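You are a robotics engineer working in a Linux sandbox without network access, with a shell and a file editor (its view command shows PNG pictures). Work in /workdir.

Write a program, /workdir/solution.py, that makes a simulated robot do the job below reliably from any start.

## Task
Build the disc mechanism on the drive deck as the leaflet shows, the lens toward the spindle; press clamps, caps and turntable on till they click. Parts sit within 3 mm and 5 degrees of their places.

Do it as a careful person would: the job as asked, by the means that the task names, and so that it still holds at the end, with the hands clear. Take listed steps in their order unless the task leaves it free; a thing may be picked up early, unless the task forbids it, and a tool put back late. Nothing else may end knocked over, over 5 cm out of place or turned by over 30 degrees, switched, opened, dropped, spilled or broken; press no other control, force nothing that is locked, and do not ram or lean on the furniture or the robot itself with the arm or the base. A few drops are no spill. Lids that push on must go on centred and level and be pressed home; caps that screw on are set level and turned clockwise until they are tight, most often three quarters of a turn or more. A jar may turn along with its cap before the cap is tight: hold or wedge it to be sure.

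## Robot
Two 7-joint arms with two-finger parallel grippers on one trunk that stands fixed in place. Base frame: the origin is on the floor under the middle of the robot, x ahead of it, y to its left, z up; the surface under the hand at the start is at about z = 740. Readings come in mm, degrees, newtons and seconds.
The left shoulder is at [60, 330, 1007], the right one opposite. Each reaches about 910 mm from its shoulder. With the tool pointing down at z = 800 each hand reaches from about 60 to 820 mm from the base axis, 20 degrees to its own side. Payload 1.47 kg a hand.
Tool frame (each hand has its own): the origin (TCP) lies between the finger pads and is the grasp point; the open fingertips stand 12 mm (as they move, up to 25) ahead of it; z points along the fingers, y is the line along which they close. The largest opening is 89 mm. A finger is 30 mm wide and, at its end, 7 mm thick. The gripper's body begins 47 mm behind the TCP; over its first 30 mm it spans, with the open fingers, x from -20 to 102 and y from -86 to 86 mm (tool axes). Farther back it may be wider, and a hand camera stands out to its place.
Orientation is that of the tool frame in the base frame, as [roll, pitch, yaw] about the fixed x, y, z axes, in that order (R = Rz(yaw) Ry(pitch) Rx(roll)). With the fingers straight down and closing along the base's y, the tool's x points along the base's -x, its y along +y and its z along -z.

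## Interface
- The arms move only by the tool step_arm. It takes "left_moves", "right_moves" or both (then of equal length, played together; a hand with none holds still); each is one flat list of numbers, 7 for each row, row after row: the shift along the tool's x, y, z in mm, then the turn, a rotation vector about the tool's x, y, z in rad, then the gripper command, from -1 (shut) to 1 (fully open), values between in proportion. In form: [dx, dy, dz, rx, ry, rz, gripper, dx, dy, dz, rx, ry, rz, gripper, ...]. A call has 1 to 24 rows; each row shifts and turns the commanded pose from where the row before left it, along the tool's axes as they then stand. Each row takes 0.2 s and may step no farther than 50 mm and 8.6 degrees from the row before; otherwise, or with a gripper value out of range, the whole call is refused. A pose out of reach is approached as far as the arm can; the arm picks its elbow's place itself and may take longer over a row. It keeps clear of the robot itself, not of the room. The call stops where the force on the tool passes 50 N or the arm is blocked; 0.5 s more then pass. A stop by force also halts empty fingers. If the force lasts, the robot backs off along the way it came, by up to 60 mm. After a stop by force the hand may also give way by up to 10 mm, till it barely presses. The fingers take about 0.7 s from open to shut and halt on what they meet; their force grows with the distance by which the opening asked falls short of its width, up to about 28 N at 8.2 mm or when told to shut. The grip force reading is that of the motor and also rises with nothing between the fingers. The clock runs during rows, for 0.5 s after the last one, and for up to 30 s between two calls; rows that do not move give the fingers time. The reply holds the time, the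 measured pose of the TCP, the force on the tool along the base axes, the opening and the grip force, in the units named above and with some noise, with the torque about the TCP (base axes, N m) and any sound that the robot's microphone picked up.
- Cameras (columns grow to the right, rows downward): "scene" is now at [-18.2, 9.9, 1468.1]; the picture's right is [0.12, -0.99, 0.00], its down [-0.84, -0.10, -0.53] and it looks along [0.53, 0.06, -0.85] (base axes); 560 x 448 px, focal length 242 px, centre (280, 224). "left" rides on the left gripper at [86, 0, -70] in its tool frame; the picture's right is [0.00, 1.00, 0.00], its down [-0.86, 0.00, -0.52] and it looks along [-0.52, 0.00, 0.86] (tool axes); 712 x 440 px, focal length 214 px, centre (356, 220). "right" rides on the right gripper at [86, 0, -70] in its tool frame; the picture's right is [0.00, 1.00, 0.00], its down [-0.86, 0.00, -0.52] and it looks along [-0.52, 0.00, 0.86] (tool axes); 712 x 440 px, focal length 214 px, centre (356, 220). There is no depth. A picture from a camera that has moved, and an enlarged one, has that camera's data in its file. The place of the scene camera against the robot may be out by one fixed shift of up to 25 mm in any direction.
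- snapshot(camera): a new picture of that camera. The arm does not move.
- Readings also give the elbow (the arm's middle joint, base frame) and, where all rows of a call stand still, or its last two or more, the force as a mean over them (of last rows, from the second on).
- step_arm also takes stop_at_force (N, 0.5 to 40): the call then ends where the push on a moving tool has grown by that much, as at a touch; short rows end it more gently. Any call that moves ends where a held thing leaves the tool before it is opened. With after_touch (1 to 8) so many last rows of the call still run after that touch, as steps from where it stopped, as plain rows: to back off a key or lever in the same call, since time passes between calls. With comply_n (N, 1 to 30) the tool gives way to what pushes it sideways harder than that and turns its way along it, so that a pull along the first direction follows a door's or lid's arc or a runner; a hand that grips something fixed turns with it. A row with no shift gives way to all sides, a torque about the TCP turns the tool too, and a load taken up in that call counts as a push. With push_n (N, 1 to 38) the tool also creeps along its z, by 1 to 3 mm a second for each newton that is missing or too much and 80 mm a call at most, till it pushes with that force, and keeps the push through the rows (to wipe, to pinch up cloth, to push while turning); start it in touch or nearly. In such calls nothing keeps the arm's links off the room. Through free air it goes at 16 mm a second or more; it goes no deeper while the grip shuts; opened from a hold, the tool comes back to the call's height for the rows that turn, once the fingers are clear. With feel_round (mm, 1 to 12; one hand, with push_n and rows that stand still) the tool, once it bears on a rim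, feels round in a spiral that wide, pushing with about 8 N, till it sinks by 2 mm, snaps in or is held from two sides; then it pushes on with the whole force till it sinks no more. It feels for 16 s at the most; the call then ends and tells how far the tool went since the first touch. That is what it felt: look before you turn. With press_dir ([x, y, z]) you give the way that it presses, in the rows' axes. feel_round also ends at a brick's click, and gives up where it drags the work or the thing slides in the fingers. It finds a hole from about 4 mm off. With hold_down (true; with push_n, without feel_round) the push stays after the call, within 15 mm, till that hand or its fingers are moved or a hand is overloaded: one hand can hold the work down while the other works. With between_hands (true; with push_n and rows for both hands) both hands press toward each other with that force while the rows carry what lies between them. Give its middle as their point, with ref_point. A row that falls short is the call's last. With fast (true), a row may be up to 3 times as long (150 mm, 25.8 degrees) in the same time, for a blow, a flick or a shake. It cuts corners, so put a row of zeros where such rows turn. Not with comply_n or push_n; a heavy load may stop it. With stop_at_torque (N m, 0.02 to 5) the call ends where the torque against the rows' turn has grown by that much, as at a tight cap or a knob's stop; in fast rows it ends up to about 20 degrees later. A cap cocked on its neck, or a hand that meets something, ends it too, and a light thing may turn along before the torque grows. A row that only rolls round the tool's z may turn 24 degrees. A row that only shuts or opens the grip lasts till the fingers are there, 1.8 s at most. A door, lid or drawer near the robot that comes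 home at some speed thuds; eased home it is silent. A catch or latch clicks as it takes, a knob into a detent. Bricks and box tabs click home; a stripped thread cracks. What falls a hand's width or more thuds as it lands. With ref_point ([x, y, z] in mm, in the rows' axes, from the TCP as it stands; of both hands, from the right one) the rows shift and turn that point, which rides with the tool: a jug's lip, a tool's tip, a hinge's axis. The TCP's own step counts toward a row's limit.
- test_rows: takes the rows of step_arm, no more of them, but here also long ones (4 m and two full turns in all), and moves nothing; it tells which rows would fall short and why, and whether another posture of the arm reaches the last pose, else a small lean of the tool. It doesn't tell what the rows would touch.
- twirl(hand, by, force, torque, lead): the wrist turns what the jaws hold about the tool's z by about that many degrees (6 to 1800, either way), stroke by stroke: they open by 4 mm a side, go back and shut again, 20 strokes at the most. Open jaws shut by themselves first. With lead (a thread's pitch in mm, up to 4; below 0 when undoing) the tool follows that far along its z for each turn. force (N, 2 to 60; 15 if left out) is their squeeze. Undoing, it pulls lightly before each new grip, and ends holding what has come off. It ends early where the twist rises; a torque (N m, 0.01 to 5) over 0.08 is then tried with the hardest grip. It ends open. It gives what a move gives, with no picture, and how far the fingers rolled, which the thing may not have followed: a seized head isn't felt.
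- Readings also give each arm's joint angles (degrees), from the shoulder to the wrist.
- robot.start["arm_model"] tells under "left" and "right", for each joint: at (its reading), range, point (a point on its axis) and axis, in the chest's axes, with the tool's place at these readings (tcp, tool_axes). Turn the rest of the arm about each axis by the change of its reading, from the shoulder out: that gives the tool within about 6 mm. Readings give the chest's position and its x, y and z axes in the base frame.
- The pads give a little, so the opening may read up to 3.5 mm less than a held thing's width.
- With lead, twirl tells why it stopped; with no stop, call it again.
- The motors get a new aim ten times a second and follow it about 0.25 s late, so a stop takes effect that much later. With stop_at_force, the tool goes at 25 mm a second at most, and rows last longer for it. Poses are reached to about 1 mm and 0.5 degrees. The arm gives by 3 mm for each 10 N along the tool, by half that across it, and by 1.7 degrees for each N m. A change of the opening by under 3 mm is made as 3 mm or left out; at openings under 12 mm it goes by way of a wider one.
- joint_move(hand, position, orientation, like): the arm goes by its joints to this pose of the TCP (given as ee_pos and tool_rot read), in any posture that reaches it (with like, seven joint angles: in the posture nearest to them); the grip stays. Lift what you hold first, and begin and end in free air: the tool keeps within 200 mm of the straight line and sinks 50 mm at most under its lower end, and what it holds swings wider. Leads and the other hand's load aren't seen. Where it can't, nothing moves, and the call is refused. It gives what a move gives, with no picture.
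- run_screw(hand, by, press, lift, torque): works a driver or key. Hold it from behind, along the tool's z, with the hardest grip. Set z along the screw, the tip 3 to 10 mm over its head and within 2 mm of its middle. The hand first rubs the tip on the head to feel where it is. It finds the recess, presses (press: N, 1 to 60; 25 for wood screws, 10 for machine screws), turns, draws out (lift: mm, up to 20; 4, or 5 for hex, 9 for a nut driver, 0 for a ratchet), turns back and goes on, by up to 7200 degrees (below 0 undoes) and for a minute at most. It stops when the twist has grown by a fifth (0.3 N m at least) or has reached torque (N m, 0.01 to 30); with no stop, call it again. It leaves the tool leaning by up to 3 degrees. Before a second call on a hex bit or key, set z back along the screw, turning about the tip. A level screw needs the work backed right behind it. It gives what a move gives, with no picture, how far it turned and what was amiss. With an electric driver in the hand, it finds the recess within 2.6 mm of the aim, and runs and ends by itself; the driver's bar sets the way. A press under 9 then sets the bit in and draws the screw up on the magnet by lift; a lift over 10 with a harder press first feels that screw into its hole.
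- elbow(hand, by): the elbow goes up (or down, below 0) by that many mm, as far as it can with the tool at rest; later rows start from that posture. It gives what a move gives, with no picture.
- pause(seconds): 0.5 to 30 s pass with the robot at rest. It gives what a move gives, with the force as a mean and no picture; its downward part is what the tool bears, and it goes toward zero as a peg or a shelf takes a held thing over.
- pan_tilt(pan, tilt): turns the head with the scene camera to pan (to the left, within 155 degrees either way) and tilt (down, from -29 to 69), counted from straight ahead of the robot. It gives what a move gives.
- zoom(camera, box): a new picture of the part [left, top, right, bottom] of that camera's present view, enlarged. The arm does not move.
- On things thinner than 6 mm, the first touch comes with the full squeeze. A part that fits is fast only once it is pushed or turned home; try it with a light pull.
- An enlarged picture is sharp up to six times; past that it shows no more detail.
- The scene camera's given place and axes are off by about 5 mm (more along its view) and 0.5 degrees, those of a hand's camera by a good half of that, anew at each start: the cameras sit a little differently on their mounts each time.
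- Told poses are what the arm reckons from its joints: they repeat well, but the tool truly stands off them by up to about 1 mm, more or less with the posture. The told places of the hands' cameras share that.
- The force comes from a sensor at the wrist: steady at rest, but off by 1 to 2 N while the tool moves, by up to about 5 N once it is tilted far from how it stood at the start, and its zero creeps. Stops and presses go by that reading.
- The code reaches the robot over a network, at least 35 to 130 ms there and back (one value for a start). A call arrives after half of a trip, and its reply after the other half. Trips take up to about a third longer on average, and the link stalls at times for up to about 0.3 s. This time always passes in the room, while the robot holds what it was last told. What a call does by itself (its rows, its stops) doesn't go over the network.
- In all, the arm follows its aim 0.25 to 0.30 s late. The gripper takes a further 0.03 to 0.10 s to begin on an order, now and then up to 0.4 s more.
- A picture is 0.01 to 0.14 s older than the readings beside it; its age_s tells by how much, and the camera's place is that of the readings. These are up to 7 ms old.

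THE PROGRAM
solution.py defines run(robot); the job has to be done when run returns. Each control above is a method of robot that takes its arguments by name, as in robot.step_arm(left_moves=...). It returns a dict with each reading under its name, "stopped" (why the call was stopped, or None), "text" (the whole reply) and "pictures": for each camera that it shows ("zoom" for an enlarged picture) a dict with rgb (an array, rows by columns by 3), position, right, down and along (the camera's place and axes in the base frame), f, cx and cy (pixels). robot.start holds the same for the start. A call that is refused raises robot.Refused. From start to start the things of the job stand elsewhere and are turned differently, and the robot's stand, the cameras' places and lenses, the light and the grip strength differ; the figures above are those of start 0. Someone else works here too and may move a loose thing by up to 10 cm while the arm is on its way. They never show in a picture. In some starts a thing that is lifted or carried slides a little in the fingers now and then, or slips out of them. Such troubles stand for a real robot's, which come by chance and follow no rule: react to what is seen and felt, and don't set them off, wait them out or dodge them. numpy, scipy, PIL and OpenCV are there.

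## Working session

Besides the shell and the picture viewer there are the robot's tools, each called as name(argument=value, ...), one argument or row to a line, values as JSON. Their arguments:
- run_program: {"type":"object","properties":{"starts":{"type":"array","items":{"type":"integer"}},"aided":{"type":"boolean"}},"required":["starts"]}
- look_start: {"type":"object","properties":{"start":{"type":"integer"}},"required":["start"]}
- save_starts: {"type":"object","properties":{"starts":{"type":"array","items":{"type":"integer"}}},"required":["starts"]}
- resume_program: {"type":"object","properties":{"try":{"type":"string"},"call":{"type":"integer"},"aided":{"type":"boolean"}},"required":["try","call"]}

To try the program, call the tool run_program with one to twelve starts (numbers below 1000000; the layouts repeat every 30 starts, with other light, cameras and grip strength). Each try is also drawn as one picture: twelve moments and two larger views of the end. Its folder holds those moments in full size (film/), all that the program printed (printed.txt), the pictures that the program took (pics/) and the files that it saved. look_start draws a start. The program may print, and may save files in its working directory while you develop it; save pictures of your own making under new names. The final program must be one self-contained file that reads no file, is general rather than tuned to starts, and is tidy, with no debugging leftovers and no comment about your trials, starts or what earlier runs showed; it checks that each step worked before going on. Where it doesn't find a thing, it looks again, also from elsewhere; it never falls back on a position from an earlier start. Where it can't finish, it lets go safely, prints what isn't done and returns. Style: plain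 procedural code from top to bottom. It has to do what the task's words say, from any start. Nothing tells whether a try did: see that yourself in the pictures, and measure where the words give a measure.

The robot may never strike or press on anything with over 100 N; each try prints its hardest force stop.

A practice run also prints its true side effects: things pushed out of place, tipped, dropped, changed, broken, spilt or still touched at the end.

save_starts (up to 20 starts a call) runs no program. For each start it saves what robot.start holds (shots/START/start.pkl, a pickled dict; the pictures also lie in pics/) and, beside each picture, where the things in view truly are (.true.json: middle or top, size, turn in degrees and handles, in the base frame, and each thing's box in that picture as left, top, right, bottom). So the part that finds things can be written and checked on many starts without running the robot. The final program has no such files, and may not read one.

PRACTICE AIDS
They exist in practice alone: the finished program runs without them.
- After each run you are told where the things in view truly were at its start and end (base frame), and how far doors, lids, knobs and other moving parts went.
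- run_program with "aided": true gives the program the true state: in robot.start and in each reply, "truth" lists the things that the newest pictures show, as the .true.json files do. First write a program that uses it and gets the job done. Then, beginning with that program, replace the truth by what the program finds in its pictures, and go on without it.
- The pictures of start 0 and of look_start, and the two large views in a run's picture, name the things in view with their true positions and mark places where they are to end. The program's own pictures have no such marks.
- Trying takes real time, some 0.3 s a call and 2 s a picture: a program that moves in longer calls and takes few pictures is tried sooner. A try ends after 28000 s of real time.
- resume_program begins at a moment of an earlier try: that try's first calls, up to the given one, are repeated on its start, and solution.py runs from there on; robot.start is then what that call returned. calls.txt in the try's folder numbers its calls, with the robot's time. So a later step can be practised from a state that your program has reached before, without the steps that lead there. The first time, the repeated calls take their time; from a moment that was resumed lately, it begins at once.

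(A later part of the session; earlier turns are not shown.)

View /workdir/runs/017_start3/film/09_923s.png

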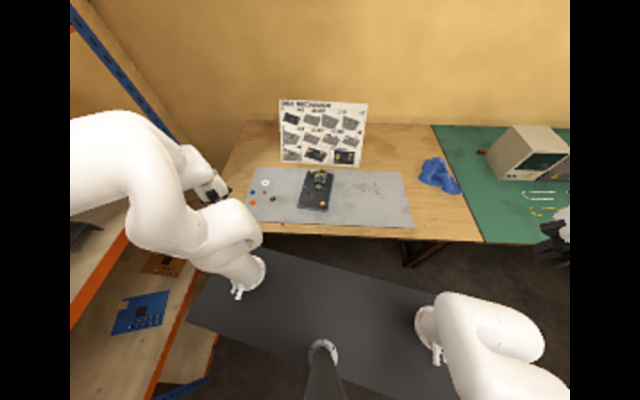

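```bash
cd /workdir && wc -l src/*.py && cat src/a_head.py src/b_shape.py src/c_models.py
```

```text
   80 src/a_head.py
  104 src/b_shape.py
  117 src/c_models.py
  111 src/d_fit.py
   38 src/devtail.py
  291 src/e_move.py
   50 src/explib.py
  240 src/f_look.py
  206 src/g_find.py
  166 src/h_plan.py
  229 src/i_handle.py
   49 src/z_run.py
 1681 total
"""Build the disc mechanism on the drive deck, in the order of the leaflet.

Every thing is known by a model of boxes and cones, whose edges are fitted to the pictures of the
hand cameras. Each part is found, taken, looked at in the fingers, set in by feel and checked.
Lengths are in mm and angles in degrees; a pose is a 4 x 4 matrix, in the base frame unless told.
"""
from functools import lru_cache
from itertools import product
from types import SimpleNamespace

import cv2
import numpy as np
from scipy import ndimage
from scipy.optimize import least_squares
from scipy.spatial.transform import Rotation

X, Y, Z = np.eye(3)
TABLE_Z, MAT_Z = 740.0, 748.0

cell = SimpleNamespace()  # what is known of the robot and the things; filled in by run


# ---------------------------------------------------------------- poses

def unit(v):
    return v / np.maximum(np.linalg.norm(v, axis=-1, keepdims=True), 1e-9)


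def pose(position=(0, 0, 0), axes=np.eye(3)):
    result = np.eye(4)
    result[:3, :3], result[:3, 3] = axes, position
    return result


def shift(x=0.0, y=0.0, z=0.0):
    return pose((x, y, z))


def turn(axis, degrees):
    return pose(axes=Rotation.from_rotvec(unit(np.asarray(axis, float)) * np.radians(degrees)).as_matrix())


def inverse(frame):
    return pose(-frame[:3, :3].T @ frame[:3, 3], frame[:3, :3].T)


def place(frame, points):
    return np.asarray(points, float) @ frame[:3, :3].T + frame[:3, 3]


def angle(a, b):
    return np.degrees(np.arccos(np.clip(unit(a) @ unit(b), -1, 1)))


def heading(frame):
    return np.degrees(np.arctan2(frame[1, 0], frame[0, 0]))


def rotation_vector(axes):
    return cv2.Rodrigues(np.ascontiguousarray(axes))[0].ravel()


def nudged(frame, step):
    """The pose shifted by step[:3] and turned about its own origin by step[3:] (rad)."""
    return pose(frame[:3, 3] + step[:3], cv2.Rodrigues(np.array(step[3:], float))[0] @ frame[:3, :3])


def offset(frame, reference):
    """The step that takes the reference to the pose."""
    return np.r_[frame[:3, 3] - reference[:3, 3], rotation_vector(frame[:3, :3] @ reference[:3, :3].T)]


def aligning(a, b):
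    """The smallest turn that takes direction a to direction b."""
    axis = np.cross(a, b)
    if np.linalg.norm(axis) < 1e-9:
        axis = np.cross(a, X if abs(a[0]) < 0.9 else Y)
    return turn(axis, angle(a, b))


# ---------------------------------------------------------------- shapes

PAINTS = {  # ranges of log(red / green), log(green / blue) and log brightness, all against the mat's grey
    'black': ((-0.3, 0.12), (-0.35, 0.15), (-4, -0.6)), 'white': ((-0.03, 0.04), (-0.05, 0.05), (0.08, 1)),
    'blue': ((-0.8, -0.2), (-0.8, -0.25), (-1, 1)), 'green': ((-0.9, -0.25), (0.12, 0.55), (-1.3, 1)),
    'red': ((0.55, 1.6), (-0.06, 0.2), (-0.9, 1)), 'orange': ((0.32, 0.7), (0.26, 1.3), (-0.7, 1)),
    'gold': ((0.08, 0.34), (0.45, 1.5), (-0.9, 1)), 'cream': ((0.02, 0.1), (0.11, 0.25), (-0.1, 1)),
    'steel': ((-0.05, 0.1), (-0.07, 0.14), (-0.7, 1))}


def box(x0, x1, y0, y1, z0, z1, paint=None):
    return [SimpleNamespace(round=False, low=np.minimum([x0, y0, z0], [x1, y1, z1]).astype(float),
                            high=np.maximum([x0, y0, z0], [x1, y1, z1]).astype(float), paint=paint)]


def lathe(profile, paint=None, at=(0, 0)):
    """Cones about an upright axis, from a rising list of (radius, height)."""
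    return [SimpleNamespace(round=True, at=np.array(at, float), r0=r0, z0=z0, r1=r1, z1=z1, paint=paint,
                            low=np.r_[np.subtract(at, max(r0, r1)), z0], high=np.r_[np.add(at, max(r0, r1)), z1])
            for (r0, z0), (r1, z1) in zip(profile, profile[1:]) if z1 > z0]


def circle(centre, radius, spacing):
    """Points and tangents round a level circle."""
    count = max(8, int(2 * np.pi * radius / spacing))
    a = (np.arange(count) + 0.5) * 2 * np.pi / count
    ring = np.c_[np.cos(a), np.sin(a), np.zeros(count)]
    return np.c_[centre + radius * ring, np.cross(Z, ring)]


def line(a, b, spacing):
    """Points and tangents along a straight edge."""
    count = int(round(np.linalg.norm(b - a) / spacing))
    along = (np.arange(count)[:, None] + 0.5) / max(count, 1)
    return np.c_[a + along * (b - a), np.tile(unit(b - a), (count, 1))]


def edge_list(solids, marks, spacing):
    """The solids' sharp edges, and the level circles (x, y, z, radius) marked on them."""
    edges, circles = [], set(marks)
    for s in solids:
        if s.round:
            circles |= {(*s.at, s.z0, s.r0), (*s.at, s.z1, s.r1)}
            continue
        for axis in range(3):
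            for corner in ((0, 0), (0, 1), (1, 0), (1, 1)):
                a = np.where(np.insert(corner, axis, 0), s.high, s.low)
                b = np.where(np.insert(corner, axis, 1), s.high, s.low)
                edges.append(line(a, b, spacing))
    return edges + [circle(np.array(c[:3]), c[3], spacing) for c in sorted(circles)]


def shape(solids, marks=(), spacing=1.5):
    """A model: its solids, and points on its edges."""
    boxes, cones = [s for s in solids if not s.round], [s for s in solids if s.round]
    edges = np.vstack(edge_list(solids, marks, spacing))
    low, high = edges[:, :3].min(0), edges[:, :3].max(0)
    hoops = [circle(np.array([*s.at, z]), s.r0, 3) for s in cones for z in np.arange(s.z0 + 3, s.z1 - 1, 3)]
    return SimpleNamespace(
        solids=solids, marks=marks, spacing=spacing, edges=edges, points=np.vstack([edges, *hoops])[:, :3],
        low=low, high=high, middle=(low + high) / 2, radius=np.linalg.norm(edges[:, :3] - (low + high) / 2, axis=1).max(),
        bounds=np.array([[s.low, s.high] for s in boxes + cones]),
        boxes=np.array([[s.low, s.high] for s in boxes]).reshape(-1, 2, 3),
        cones=np.array([[*s.at, s.r0, s.z0, s.r1, s.z1] for s in cones]).reshape(-1, 6),
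        paints=np.array([list(PAINTS).index(s.paint) if s.paint else -1 for s in boxes + cones]))


def cast(model, eye, rays, inset=0.06):
    """How far along each ray from the eye each solid is met, in ray lengths; inf for a miss."""
    rays = np.where(np.abs(rays) < 1e-9, 1e-9, rays)[:, None, :]
    a = (model.boxes[:, 0] + inset - eye) / rays
    b = (model.boxes[:, 1] - inset - eye) / rays
    enter, leave = np.minimum(a, b).max(2), np.maximum(a, b).min(2)
    cones = model.cones
    to_axis, flat = cones[:, :2] - eye[:2], rays[:, 0, :2]
    square = (flat ** 2).sum(1)[:, None]
    nearest = flat @ to_axis.T / square
    radius = np.minimum(cones[:, 2], cones[:, 4]) - inset
    spread = nearest ** 2 - ((to_axis ** 2).sum(1) - radius ** 2) / square
    half = np.where(spread > 0, np.sqrt(np.abs(spread)), -1e6)
    a = (cones[:, 3] + inset - eye[2]) / rays[..., 2]
    b = (cones[:, 5] - inset - eye[2]) / rays[..., 2]
    enter = np.hstack([enter, np.maximum(nearest - half, np.minimum(a, b))])
    leave = np.hstack([leave, np.minimum(nearest + half, np.maximum(a, b))])
    return np.where((enter < leave) & (leave > 0), enter, np.inf)


def outline(model, eye):
    """Points and tangents on the sides of the model's cones where the eye sees them end."""
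    found = [np.zeros((0, 6))]
    for x, y, r0, z0, r1, z1 in model.cones:
        cosine = (r0 + (r1 - r0) / (z1 - z0) * (eye[2] - z0)) / max(np.hypot(eye[0] - x, eye[1] - y), 1e-6)
        if abs(cosine) < 1 and z1 - z0 > model.spacing:
            for a in np.arctan2(eye[1] - y, eye[0] - x) + np.arccos(cosine) * np.array([-1, 1]):
                found.append(line(np.array([x + r0 * np.cos(a), y + r0 * np.sin(a), z0]),
                                  np.array([x + r1 * np.cos(a), y + r1 * np.sin(a), z1]), model.spacing))
    return np.vstack(found)


def visible_edges(model, eye):
    edges = np.vstack([model.edges, outline(model, eye)])
    return edges[cast(model, eye, edges[:, :3] - eye).min(1) > 1]


# ---------------------------------------------------------------- the things of the job

PINS = {'cream gear': (-72.0, 6.8, 58), 'orange gear': (-68.5, -37.7, 52),
        'white gear': (62.0, 38.0, 58), 'blue gear': (-38.0, 30.8, 52)}
SPINDLE_RING, MOTOR_RINGS = (2.0, -10.0), ((-88.0, -45.0), (86.8, 38.0))
SADDLES_X, RAILS_Y = (30.0, 98.0), (10.0, -30.0)


def deck_shape():
    solids = box(-111.7, 111.7, -71.7, 71.7, 0, 8) + box(-105.6, 105.6, -65.7, 65.7, 17.5, 19.9)
    marks = []
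    for at in ((98, -58), (0, -58), (0, 58), (-98, 58)):
        solids += lathe([(2.7, 20), (2.7, 20.7)], at=at)
    for x, y, top in PINS.values():
        solids += lathe([(4, 20), (4, 35.1), (2, 35.1), (2, top - 3.8), (0.8, top)], at=(x, y))
    for at in (SPINDLE_RING, *MOTOR_RINGS):
        solids += lathe([(14.8, 20), (14.8, 25.9)], at=at)
        marks.append((*at, 25.9, 13.5))
    for x, outward in zip(SADDLES_X, (-1, 1)):
        solids += box(x - 3.9, x + 3.9, -35.9, 15.9, 20, 29.7) + box(x - 3.9, x + 3.9, -22.9, 2.9, 29.7, 34)
        for y in (0, -20):
            solids += lathe([(1.8, 34), (1.8, 39.4), (0.7, 42)], at=(x, y))
        for y in RAILS_Y:
            solids += box(x - 4, x + 4, y + 3.6, y + 5.5, 29.7, 33.9) + box(x - 4, x + 4, y - 3.6, y - 5.5, 29.7, 33.9)
            solids += box(x + 5.2 * outward, x + 7 * outward, y - 5.6, y + 5.6, 29.7, 33.9)
    return shape(solids, marks, 2.0)


def gear_shape(radius, paint):
    solids = lathe([(radius - 0.8, 0), (radius - 0.8, 4), (6.45, 4), (6.45, 14.8)], paint)
    return shape(solids, [(0, 0, 14.8, 2.15), (0, 0, 4, radius + 0.7), (0, 0, 4.85, radius - 3.45)], 1.2)


MOTOR_BODY = [(11, 0), (12, 0.9), (12, 12.9), (11, 14)]
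SHAPES = {
    'gear motor': shape(lathe(MOTOR_BODY, 'gold') + lathe([(5, 15.5), (5, 22)], 'steel'), (), 1.2),
    'spindle motor': shape(lathe(MOTOR_BODY, 'steel') + lathe([(3.4, 14), (3.4, 15.3)], 'gold')
                           + lathe([(1.5, 15.3), (1.5, 22.4), (0.6, 25)], 'steel'), (), 1.2),
    'rail': shape(lathe([(2, -37.5), (2, 37.5)]), (), 1.2),
    'clamp': shape(box(-4.5, 4.5, -25, 25, 0, 4, 'green') + box(-4.45, 4.45, -6, 6, 4, 13.6, 'green'),
                   [(0, y, z, 2.3) for y in (-10, 10) for z in (0, 4)], 1.2),
    'pickup': shape(box(-13.6, 13.6, -14.9, 14.9, 0, 18, 'steel') + box(-10, 10, -25.8, 25.8, 8.2, 11.9, 'steel')
                    + box(4, 13, -11, 11, 18, 18.7, 'orange')
                    + lathe([(5.45, 18), (5.45, 18.5)], 'black', (-5, 0))
                    + lathe([(3.4, 18.5), (3.4, 19.3)], 'blue', (-5, 0)), (), 1.5),
    'cream gear': gear_shape(28, 'cream'),
    'orange gear': gear_shape(16, 'orange'),
    'white gear': gear_shape(20, 'white'),
    'blue gear': gear_shape(13, 'blue'),
    'cap': shape(lathe([(6.5, 0), (6.5, 10.8), (5.5, 11.95)], 'red'), [(0, 0, 8.2, 6.5), (0, 0, 0, 2.2)], 0.9),
    'turntable': shape(lathe([(14, 0), (14, 2.35), (7, 2.35), (7, 10.2)], 'black')
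                       + lathe([(7.2, 10.2), (7.2, 11.8), (5.5, 13.85)], 'gold'), (), 1.2),
}
MARK = {'gear motor': 'gold', 'clamp': 'green', 'pickup': 'orange', 'cream gear': 'cream', 'orange gear': 'orange',
        'blue gear': 'blue', 'cap': 'red', 'turntable': 'black'}
LEAST_SCORE = {'cap': 3, 'clamp': 3.5, 'blue gear': 5, 'cream gear': 4.5, 'turntable': 5, 'orange gear': 5.5,
               'gear motor': 4.5, 'pickup': 4.5, 'white gear': 4.5, 'spindle motor': 3.3, 'rail': 2.8}  # plainest first
UPRIGHT, UPSIDE_DOWN, ALL_ROUND = (np.eye(4), [0]), (turn(X, 180), [0]), range(0, 360, 15)
LIES = {kind: [UPRIGHT] for kind in SHAPES} | {  # attitudes, each with the yaws that differ
    'rail': [(turn(Y, 90), range(0, 180, 3))], 'clamp': [(turn(Y, 90), range(0, 360, 8))],
    'pickup': [(np.eye(4), range(0, 360, 8))], 'cap': [UPRIGHT, UPSIDE_DOWN]}
RARELY_LIES = {
    'gear motor': [(turn(Y, 90), ALL_ROUND), (turn(Y, 128), ALL_ROUND), UPSIDE_DOWN],
    'spindle motor': [(turn(Y, 90), ALL_ROUND), (turn(Y, 134), ALL_ROUND)],
    'rail': [(turn(Y, 90 - slope), range(0, 360, 3)) for slope in (7, 12)],
    'clamp': [(turn(Y, degrees), range(0, 180, 8)) for degrees in (0, 180)],
    'pickup': [(turn(Y, degrees), range(0, 360, 10)) for degrees in (90, 180, 270)],
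    'cream gear': [UPSIDE_DOWN, (turn(Y, 154), ALL_ROUND)], 'white gear': [UPSIDE_DOWN, (turn(Y, 143), ALL_ROUND)],
    'orange gear': [UPSIDE_DOWN, (turn(Y, 134), ALL_ROUND)], 'blue gear': [UPSIDE_DOWN, (turn(Y, 124), ALL_ROUND)],
    'cap': [(turn(Y, 90), ALL_ROUND)], 'turntable': [UPSIDE_DOWN, (turn(Y, 123), ALL_ROUND)]}
HOLDS = {  # upright grips, the best first: the width, the fingertips' height over the part's origin, and the yaws
    'gear motor': [(24, 7.5, ALL_ROUND), (24, 10, ALL_ROUND)], 'spindle motor': [(24, 7.5, ALL_ROUND), (24, 10, ALL_ROUND)],
    'rail': [(4, -1.5, (0, 180))], 'clamp': [(9, 5.5, (90, 270)), (9, 9.5, (90, 270))],
    'pickup': [(30, 13, (0, 180)), (28, 9.5, (90, 270))], 'cap': [(13, 2.5, ALL_ROUND), (13, 8.6, ALL_ROUND)],
    'turntable': [(14, 4, ALL_ROUND), (14, 8.8, ALL_ROUND)]} | {gear: [(13, 6, ALL_ROUND), (13, 9.5, ALL_ROUND)] for gear in PINS}
STEPS = (  # the leaflet's order: the kind, its seat on the deck, and how far over its seat it first meets the deck
    [('gear motor', shift(*ring, 20), 6) for ring in MOTOR_RINGS] + [('spindle motor', shift(*SPINDLE_RING, 20), 6)]
    + [('rail', shift(64, y, 31.7) @ turn(Y, 90), 4.5) for y in RAILS_Y]
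    + [('clamp', shift(x, -10, 34), 8) for x in SADDLES_X] + [('pickup', shift(64, -10, 26), 8)]
    + [(gear, shift(x, y, 35.4), top - 35.4) for gear, (x, y, top) in PINS.items()]
    + [('cap', shift(*PINS[gear][:2], 51), 7) for gear in ('cream gear', 'white gear')]
    + [('turntable', shift(*SPINDLE_RING, 36), 9)])
CLICKS = ('clamp', 'cap', 'turntable')
DECK = deck_shape()
DECK_BLOCK = shape(box(-113, 113, -73, 73, 0, 21), (), 50)
MAT = shape(box(-160, 160, -380, 380, -40, 0), (), 8)
BORDERS = ([((x, -380, z), (x, 380, z), 5) for x in (-160, 160) for z in (0, -8)]  # edges of mat and table, with widths
           + [((-160, y, z), (160, y, z), 5) for y in (-380, 380) for z in (0, -8)] + [((-203, -700, -8), (-203, 700, -8), 12)])
STANDS = shape([s for x in (30.5, 71.5) for y in (-182, -238) for s in box(x - 7, x + 7, y - 3, y + 3, 0, 13)])
LEAFLET = shape(box(0, 3, -210, 210, 0, 297), (), 8)
LEAFLET_LEAN = 30
SURROUNDINGS = shape(  # in the mat's frame: the rack on the left, the wall, and the cloth and bench on the right
    box(-830, 90, 620, 1000, 578, 624) + box(-830, 90, 620, 1000, -748, 330) + box(40, 90, 620, 670, 330, 1050)
    + box(-830, -780, 620, 670, 330, 1050) + box(520, 700, -1000, 1000, -748, 1050)
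    + box(-200, 300, -680, -470, -8, 45) + box(-200, 500, -1300, -680, -8, 230), (), 40)


def tip_ahead(gap):
    """How far the fingertips stand ahead of the TCP at this opening."""
    return 24.75 - 53 + np.sqrt(53 ** 2 - ((gap - 19) / 2) ** 2)


def finger_solids(gap):
    tip, solids = tip_ahead(gap), []
    for side in (-1, 1):
        inner = side * gap / 2
        solids += box(-15, 15, inner, inner + side * 7, tip - 40, tip)
        solids += box(-8, 8, inner + side * 7, inner + side * 12.5, tip - 40, tip - 7)
        solids += box(-14, 14, inner + side * 3, inner + side * 24, -50, tip - 36)
        solids += box(-7, 7, inner + side * 24, side * (0.35 * gap + 55), -75, tip - 52)
    return solids


HAND_BODY = (box(-27, 27, -53, 53, -100, -46) + box(-38, 38, -56, 53, -250, -100) + box(-58, -27, -17, 17, -123, -79))
HAND_CAMERA = box(74, 100, -16, 16, -100, -63) + box(100, 111, -16, 16, -95, -72) + box(30, 80, -7, 7, -128, -88)
```

```bash
cd /workdir && cat src/d_fit.py src/e_move.py
```

```text
# ---------------------------------------------------------------- fitting models to pictures

def make_view(picture, mount=np.eye(4), blockers=()):
    """A picture with its camera's pose, and the (model, pose) pairs that may hide things in it."""
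    axes = Rotation.from_matrix(np.column_stack([picture[k] for k in ('right', 'down', 'along')])).as_matrix()
    return SimpleNamespace(camera=pose(picture['position'], axes) @ mount, f=picture['f'],
                           centre=np.array([picture['cx'], picture['cy']]) - 0.5,
                           rgb=picture['rgb'], blurred={}, blockers=list(blockers))


def project(view, points):
    """Pixels and depths of points."""
    local = place(inverse(view.camera), points)
    depth = np.maximum(local[..., 2:], 1e-3)
    return view.centre + view.f * local[..., :2] / depth, depth[..., 0]


def in_sight(view, points, margin=3):
    pixels, depth = project(view, points)
    size = np.array(view.rgb.shape[1::-1])
    seen = (depth > 10) & (pixels > margin).all(1) & (pixels < size - 1 - margin).all(1)
    for model, frame in view.blockers:
        back = inverse(frame)
        eye = place(back, view.camera[:3, 3])
        seen[seen] = cast(model, eye, place(back, points[seen]) - eye).min(1) > 1
    return seen


def sample(view, pixels, blur):
    """The colours at an array of pixels, after a blur of about that many pixels."""
    level = int(np.clip(round(2 * np.log2(max(blur, 0.1))), -1, 6))
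    if level not in view.blurred:
        view.blurred[level] = cv2.GaussianBlur(view.rgb.astype(np.float32), (0, 0), 2 ** (level / 2))
    grid = pixels.reshape(len(pixels), -1, 2).astype(np.float32)
    colours = cv2.remap(view.blurred[level], grid, None, cv2.INTER_LINEAR, borderMode=cv2.BORDER_REPLICATE)
    return colours.reshape(*pixels.shape[:-1], 3)


def edges_in_view(view, model, frame):
    """The model's edge points and tangents that the view shows, in the model's frame."""
    edges = visible_edges(model, place(inverse(frame), view.camera[:3, 3]))
    points = place(frame, edges[:, :3])
    end_on = np.abs((unit(points - view.camera[:3, 3]) * (edges[:, 3:] @ frame[:3, :3].T)).sum(1)) > 0.96
    return edges[in_sight(view, points) & ~end_on]


def match_edges(view, edges, frame, reach):
    """For each edge point the best edge of the picture within about reach mm of it.

    Gives the points, the directions in which they were searched, how far off the picture's edges
    lie that way (mm), and how well each is matched (0 to 1).
    """
    points = place(frame, edges[:, :3])
    pixels, depth = project(view, points)
    along = unit(project(view, points + 0.1 * edges[:, 3:] @ frame[:3, :3].T)[0] - pixels)
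    across = along[:, ::-1] * [-1, 1]
    rays = (pixels - view.centre) / view.f
    normals = np.c_[across, -(across * rays).sum(1)] @ view.camera[:3, :3].T
    scale = view.f / np.median(depth)
    step = max(0.6, reach * scale / 5)
    steps = np.arange(-12, 13) * step
    sideways = np.linspace(-1, 1, 5) * max(1.5, 0.6 * scale, 1.5 * step)
    grid = (pixels[:, None, None] + steps[:, None, None] * across[:, None, None]
            + sideways[:, None] * along[:, None, None])
    profile = sample(view, grid, 0.8 * step).mean(2)
    change = np.linalg.norm(profile[:, 2:] - profile[:, :-2], axis=2)
    before, here, after = change[:, :-2], change[:, 1:-1], change[:, 2:]
    peak = (here >= before) & (here > after)
    fine = np.where(peak, 0.5 * (before - after) / np.minimum(before - 2 * here + after, -1e-6), 0)
    distance = (steps[2:-2] + fine * step) * (depth / view.f)[:, None]
    contrast = here / (profile[:, 2:-2].mean(2) + 25) * max(1, 1.5 / step)
    quality = peak * contrast ** 2 / (contrast ** 2 + 0.07 ** 2) * np.exp(-0.5 * (distance / max(reach, 0.7 / scale)) ** 2)
    best = (quality * contrast ** 0.25).argmax(1)[:, None]
    return (points, normals, np.take_along_axis(distance, best, 1)[:, 0], np.take_along_axis(quality, best, 1)[:, 0])


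def firmness(shifts, turns, axes=np.eye(3)):
    """How firmly a pose is known that is good to these shifts (mm) and turns (degrees) along the axes."""
    spread = np.r_[np.broadcast_to(shifts, 3), np.radians(np.broadcast_to(turns, 3))]
    both = np.kron(np.eye(2), axes)
    return both @ np.diag(spread ** -2.0) @ both.T


def fit(views, model, frame, reaches=(2, 1.4, 1, 0.7, 0.5, 0.3, 0.2, 0.15), known=None):
    """Draw a pose onto the edges in the views; known is a (pose, firmness) that holds it too.

    Gives the pose, and the share of the model's edges that the views bear out.
    """
    support = 0.0
    for reach in reaches:
        normal, right, qualities = firmness(4 * reach, 20 * reach), np.zeros(6), []
        for view in views:
            edges = edges_in_view(view, model, frame)
            if len(edges) < 4:
                continue
            points, normals, distance, quality = match_edges(view, edges, frame, reach)
            rows = np.c_[normals, np.cross(points - frame[:3, 3], normals)]
            weights = quality / (0.25 + reach) ** 2
            normal += rows.T @ (rows * weights[:, None])
            right += rows.T @ (weights * distance)
            qualities.append(quality)
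        if not qualities:
            return frame, 0.0
        if known:
            normal += known[1]
            right += known[1] @ offset(known[0], frame)
        frame = nudged(frame, np.linalg.solve(normal, right))
        support = np.concatenate(qualities).mean()
    return frame, support


# ---------------------------------------------------------------- the arms

HANDS = ('left', 'right')
SIDE = {'left': 1, 'right': -1}
DOWN = turn(Y, 180)  # fingers straight down, camera toward the robot
FULL_GAP = 89.2
READY = np.array([0.0, -35, 0, 135, 0, 80, 80])
PARKED = np.array([0.0, -62, 0, 125, 0, 117, 0])


def other(hand):
    return HANDS[1 - HANDS.index(hand)]


def arm_chain(hand, joints):
    """The tool's pose at these joint angles (rad), with a point on each joint's axis and the axis."""
    arm = cell.arms[hand]
    chain, points, axes = arm.chest, [], []
    for point, axis, change in zip(arm.points, arm.axes, joints - arm.joints):
        points.append(place(chain, point))
        axes.append(chain[:3, :3] @ axis)
        about = cv2.Rodrigues(axis * change)[0]
        chain = chain @ pose(point - about @ point, about)
    return chain @ arm.tool, np.array(points), np.array(axes)


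def bearing(hand, position):
    """The direction from the shoulder to a place, counted from straight ahead."""
    away = position - place(cell.arms[hand].chest, cell.arms[hand].points[0])
    return np.degrees(np.arctan2(away[1], away[0]))


def posture(hand, tool):
    """Joint angles (degrees) with the elbow up that reach the pose well inside their ranges, or None."""
    upright = aligning(tool[:3, 2], -Z) @ tool
    toward = bearing(hand, place(tool, [0, 0, -250]))
    roll = SIDE[hand] * (heading(upright) - toward)
    joints = np.radians([-SIDE[hand] * toward, 20, 0, 105, 0, 55, (roll + 180) % 360 - 180])
    for _ in range(30):
        reached, points, axes = arm_chain(hand, joints)
        error = np.r_[offset(tool, reached) * [1, 1, 1, 300, 300, 300], -100 * joints[2]]
        if np.abs(error).max() < 0.01:
            joints = (np.degrees(joints) + 180) % 360 - 180
            inside = 20 < joints[3] < 176 and abs(joints[4]) < 110 and -80 < joints[5] < 150 and abs(joints[6]) < 163
            return joints if inside else None
        slope = np.r_[np.cross(axes, reached[:3, 3] - points).T, 300 * axes.T, 100 * np.eye(7)[2:3]]
        step = np.linalg.solve(slope.T @ slope + 100 * np.eye(7), slope.T @ error)
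        joints = joints + step * min(1, 0.5 / np.abs(step).max())
    return None


def tool_pose(hand):
    axes = Rotation.from_euler('xyz', cell.reading[hand + '_tool_rot'], degrees=True).as_matrix()
    return pose(cell.reading[hand + '_ee_pos'], axes)


def joint_angles(hand):
    return np.array(cell.reading[hand + '_joint angles'])


def finger_gap(hand):
    return cell.reading[hand + '_finger_gap']


def waypoints(start, goal, step):
    """Poses a row apart on the straight way from the start to the goal."""
    whole = offset(goal, start)
    count = int(np.ceil(max(np.linalg.norm(whole[:3]) / step, np.linalg.norm(whole[3:]) / 0.13) - 1e-3))
    return [nudged(start, whole * (row + 1) / count) for row in range(count)]


def rows_through(hand, poses):
    arm, rows = cell.arms[hand], []
    for before, after in zip([arm.aim] + poses, poses):
        relative = inverse(before) @ after
        rows += [*relative[:3, 3], *rotation_vector(relative[:3, :3]), 2 * arm.opening / FULL_GAP - 1]
    return {hand + '_moves': [float(value) for value in rows]}


def play(hand, poses, **options):
    """Take the tool through the poses. Tells whether it ran to the end without a stop."""
    arm = cell.arms[hand]
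    for first in range(0, len(poses), 24):
        piece = poses[first:first + 24]
        cell.reading = cell.robot.step_arm(**rows_through(hand, piece), **options)
        cell.clicked |= 'snap' in cell.reading['text'] or 'click' in cell.reading['text']
        arm.aim = piece[-1]
        behind = offset(tool_pose(hand), arm.aim)
        if cell.reading['stopped'] or np.linalg.norm(behind[:3]) > 3 or np.linalg.norm(behind[3:]) > 0.03:
            arm.aim = tool_pose(hand)
            return False
    return True


def move(hand, goal, step=45.0, **options):
    """A short straight move."""
    return play(hand, waypoints(cell.arms[hand].aim, goal, step), **options)


def set_opening(hand, gap):
    arm = cell.arms[hand]
    if arm.opening != min(gap, FULL_GAP):
        arm.opening = float(min(gap, FULL_GAP))
        play(hand, [arm.aim] * 2)


def settle(hand, goal):
    """Take out what the tool is still short of a pose that it has nearly reached."""
    for _ in range(4):
        error = offset(goal, tool_pose(hand))
        if np.linalg.norm(error[:3] * [1, 1, 0.5]) < 0.3 and np.linalg.norm(error[3:]) < 0.008:
            break
        if not move(hand, nudged(cell.arms[hand].aim, error)):
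            return False
    return True


def swing(hand, joints, halvings=2):
    """Go by the joints into this posture, in halves if that is refused. Tells whether the arm got there."""
    goal = arm_chain(hand, np.radians(joints))[0]
    orientation = Rotation.from_matrix(goal[:3, :3]).as_euler('xyz', degrees=True)
    try:
        cell.reading = cell.robot.joint_move(hand=hand, position=goal[:3, 3].tolist(),
                                             orientation=orientation.tolist(), like=joints.tolist())
    except cell.robot.Refused:
        return halvings > 0 and all(swing(hand, end, halvings - 1) for end in ((joint_angles(hand) + joints) / 2, joints))
    arrived = not cell.reading['stopped'] and np.linalg.norm(tool_pose(hand)[:3, 3] - goal[:3, 3]) < 3
    cell.arms[hand].aim = goal if arrived else tool_pose(hand)
    return arrived


# ---------------------------------------------------------------- keeping clear

def surface_points(solids, spacing):
    """Points all over the faces of boxes."""
    found = []
    for s in solids:
        ticks = [np.linspace(a, b, int(np.ceil((b - a) / spacing)) + 1) for a, b in zip(s.low, s.high)]
        grid = np.stack(np.meshgrid(*ticks), -1).reshape(-1, 3)
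        found.append(grid[((grid == s.low) | (grid == s.high)).any(1)])
    return np.vstack(found)


BODY_POINTS = surface_points(HAND_BODY + HAND_CAMERA, 12)


@lru_cache
def finger_points(gap):
    """Points on the fingers, closer together toward the tips, whose corners are rounded."""
    solids = finger_solids(gap)
    points = np.vstack([surface_points(solids[0:2] + solids[4:6], 3.5), surface_points(solids[2:4] + solids[6:8], 8)])
    corner = (np.abs(points[:, 0]) == 15) & (points[:, 2] == tip_ahead(gap))
    points[corner] -= np.sign(points[corner]) * [0.9, 0, 0.9]
    return points


def distances(model, local, within=np.inf):
    """How far each point, given in the model's frame, lies outside it (below 0 inside), counted up to within."""
    near = ((model.bounds[:, 0] < local.max(0) + within) & (model.bounds[:, 1] > local.min(0) - within)).all(1)
    boxes, cones, local = model.boxes[near[:len(model.boxes)]], model.cones[near[len(model.boxes):]], local[:, None, :]
    beyond = np.maximum(boxes[:, 0] - local, local - boxes[:, 1])
    radial = np.linalg.norm(local[..., :2] - cones[:, :2], axis=2) - np.maximum(cones[:, 2], cones[:, 4])
    axial = np.maximum(cones[:, 3] - local[..., 2], local[..., 2] - cones[:, 5])
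    beyond = np.concatenate([beyond, np.stack([radial, axial, np.full_like(axial, -1e3)], 2)], 1)
    return (np.linalg.norm(np.maximum(beyond, 0), axis=2) + np.minimum(beyond.max(2), 0)).min(1, initial=within)


def things(but=None):
    """The (model, pose) of everything known to stand on the table, the mat aside."""
    fixed = [(DECK, cell.deck), (STANDS, cell.mat), (LEAFLET, cell.leaflet), (SURROUNDINGS, cell.mat)]
    parts = [(SHAPES[part.kind], part.frame) for part in cell.parts if part is not but and part.frame is not None]
    return [(model, frame) for model, frame in fixed if frame is not None] + parts


def room_for(points, obstacles, enough=20.0):
    """The least distance from the points to the obstacles, counted up to enough."""
    least, low, high = enough, points.min(0), points.max(0)
    for model, frame in obstacles:
        middle = place(frame, model.middle)
        if np.maximum(low - middle, middle - high).max() < model.radius + least:
            local = place(inverse(frame), points)
            near = local[((local > model.low - least - 1) & (local < model.high + least + 1)).all(1)]
            if len(near):
                least = min(least, distances(model, near, max(least, 0)).min())
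    return least


def over_ground(points):
    """The least height of the points over the table and the mat."""
    return min(points[:, 2].min() - TABLE_Z, room_for(points, [(MAT, cell.mat)], 100))


def ground_z(position):
    on_mat = (np.abs(place(inverse(cell.mat), position)[:2]) < (160, 380)).all()
    return MAT_Z if on_mat else TABLE_Z


def link_points(hand, joints):
    """Points along the middle of the arm, from the shoulder to the hand."""
    tool, points, axes = arm_chain(hand, np.radians(joints))
    forearm = points[4] + axes[4] * ((points[3] - points[4]) @ axes[4])
    corners = [points[1], points[3], forearm, points[5], place(tool, -220 * Z), place(tool, -60 * Z)]
    return np.vstack([np.linspace(a, b, 6) for a, b in zip(corners, corners[1:])])


def between_arms(hand, links, other_joints):
    return np.linalg.norm(links[:, None] - link_points(other(hand), other_joints), axis=2).min() - 150


def arm_room(hand, joints):
    """How much room the arm's links have in this posture, the other arm counted."""
    links = link_points(hand, joints)
    return min(over_ground(links) - 50, room_for(links[:-2], things(), 100) - 50,
               between_arms(hand, links, joint_angles(other(hand))))


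def within_reach(hand, tool, but=None):
    """Whether the arm reaches the pose with its links and the hand's body clear of everything."""
    body, obstacles = place(tool, BODY_POINTS), things(but)
    if over_ground(body) < 8 or room_for(body, obstacles, 8) < 6:
        return False
    joints = posture(hand, tool)
    if joints is None:
        return False
    links = link_points(hand, joints)
    low = links[14:-5][links[14:-5, 2] < 1130]
    return (over_ground(links[:-5]) > 75 and room_for(links[:-5], obstacles, 75) > 70 and between_arms(hand, links, PARKED) > 40
            and (np.linalg.norm(low[:, :2] - links[0, :2], axis=1) > 190).all())


def raised(frame, height):
    return shift(z=height) @ frame


def swing_clear(hand, joints):
    """Swing into the posture high over the table, by way of another one where the arm has no room."""
    def clear(start, end, margin):
        needed = min(margin, arm_room(hand, start))
        for between in np.linspace(start, end, 16)[1:]:
            body = place(arm_chain(hand, np.radians(between))[0], BODY_POINTS[::5])
            if arm_room(hand, between) < needed or body[:, 2].min() < 900 or room_for(body, things(), 40) < 30:
                return False
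        return True

    now = joint_angles(hand)
    if clear(now, joints, 25):
        return swing(hand, joints)
    chance = np.random.default_rng(0)
    for margin in np.linspace(20, -10, 2000):
        detour = now + chance.random() * (joints - now) + chance.normal(size=7) * [20, 20, 20, 12, 12, 10, 0]
        if clear(now, detour, margin) and clear(detour, joints, margin):
            return swing(hand, detour) and swing(hand, joints)
    return False


def travel(hand, goal, but=None):
    """Go up clear of everything, across, and down to the goal. Tells whether the tool got there."""
    arm = cell.arms[hand]
    park(other(hand))
    if arm.parked and not swing_clear(hand, READY):
        return False
    arm.parked = False
    points = np.vstack([BODY_POINTS, finger_points(round(finger_gap(hand)))[::5]])
    if arm.holds:
        points = np.vstack([points, place(arm.grip, SHAPES[arm.holds.kind].points[::3])])
    obstacles = things(but or arm.holds)

    def clear(joints):
        swept = place(arm_chain(hand, np.radians(joints))[0], points)
        return over_ground(swept) > 25 and room_for(swept, obstacles, 12) > 11 and arm_room(hand, joints) > 15

    for floor in MAT_Z + np.array([32, 55, 76, 110, 150, 200]):
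        start, end = [raised(frame, max(0, floor - place(frame, points)[:, 2].min())) for frame in (arm.aim, goal)]
        first, last = posture(hand, start), posture(hand, end)
        if first is not None and last is not None and all(map(clear, np.linspace(first, last, 20))):
            return move(hand, start) and swing(hand, last) and move(hand, goal, 25, stop_at_force=15)
    if np.abs(joint_angles(hand) - READY).max() < 5:
        return False
    toward = arm_chain(hand, np.radians(READY))[0][:3, 3] - arm.aim[:3, 3]
    return (move(hand, raised(arm.aim, max(0, 900 - arm.aim[2, 3]))) and move(hand, pose(0.3 * toward) @ arm.aim)
            and swing_clear(hand, READY) and travel(hand, goal, but))


def park(hand):
    """Fold the arm back over its shoulder."""
    arm = cell.arms[hand]
    if not arm.parked:
        move(hand, raised(arm.aim, max(0, 900 - arm.aim[2, 3])))
        arm.parked = swing_clear(hand, np.r_[PARKED[:6], joint_angles(hand)[6]])
```

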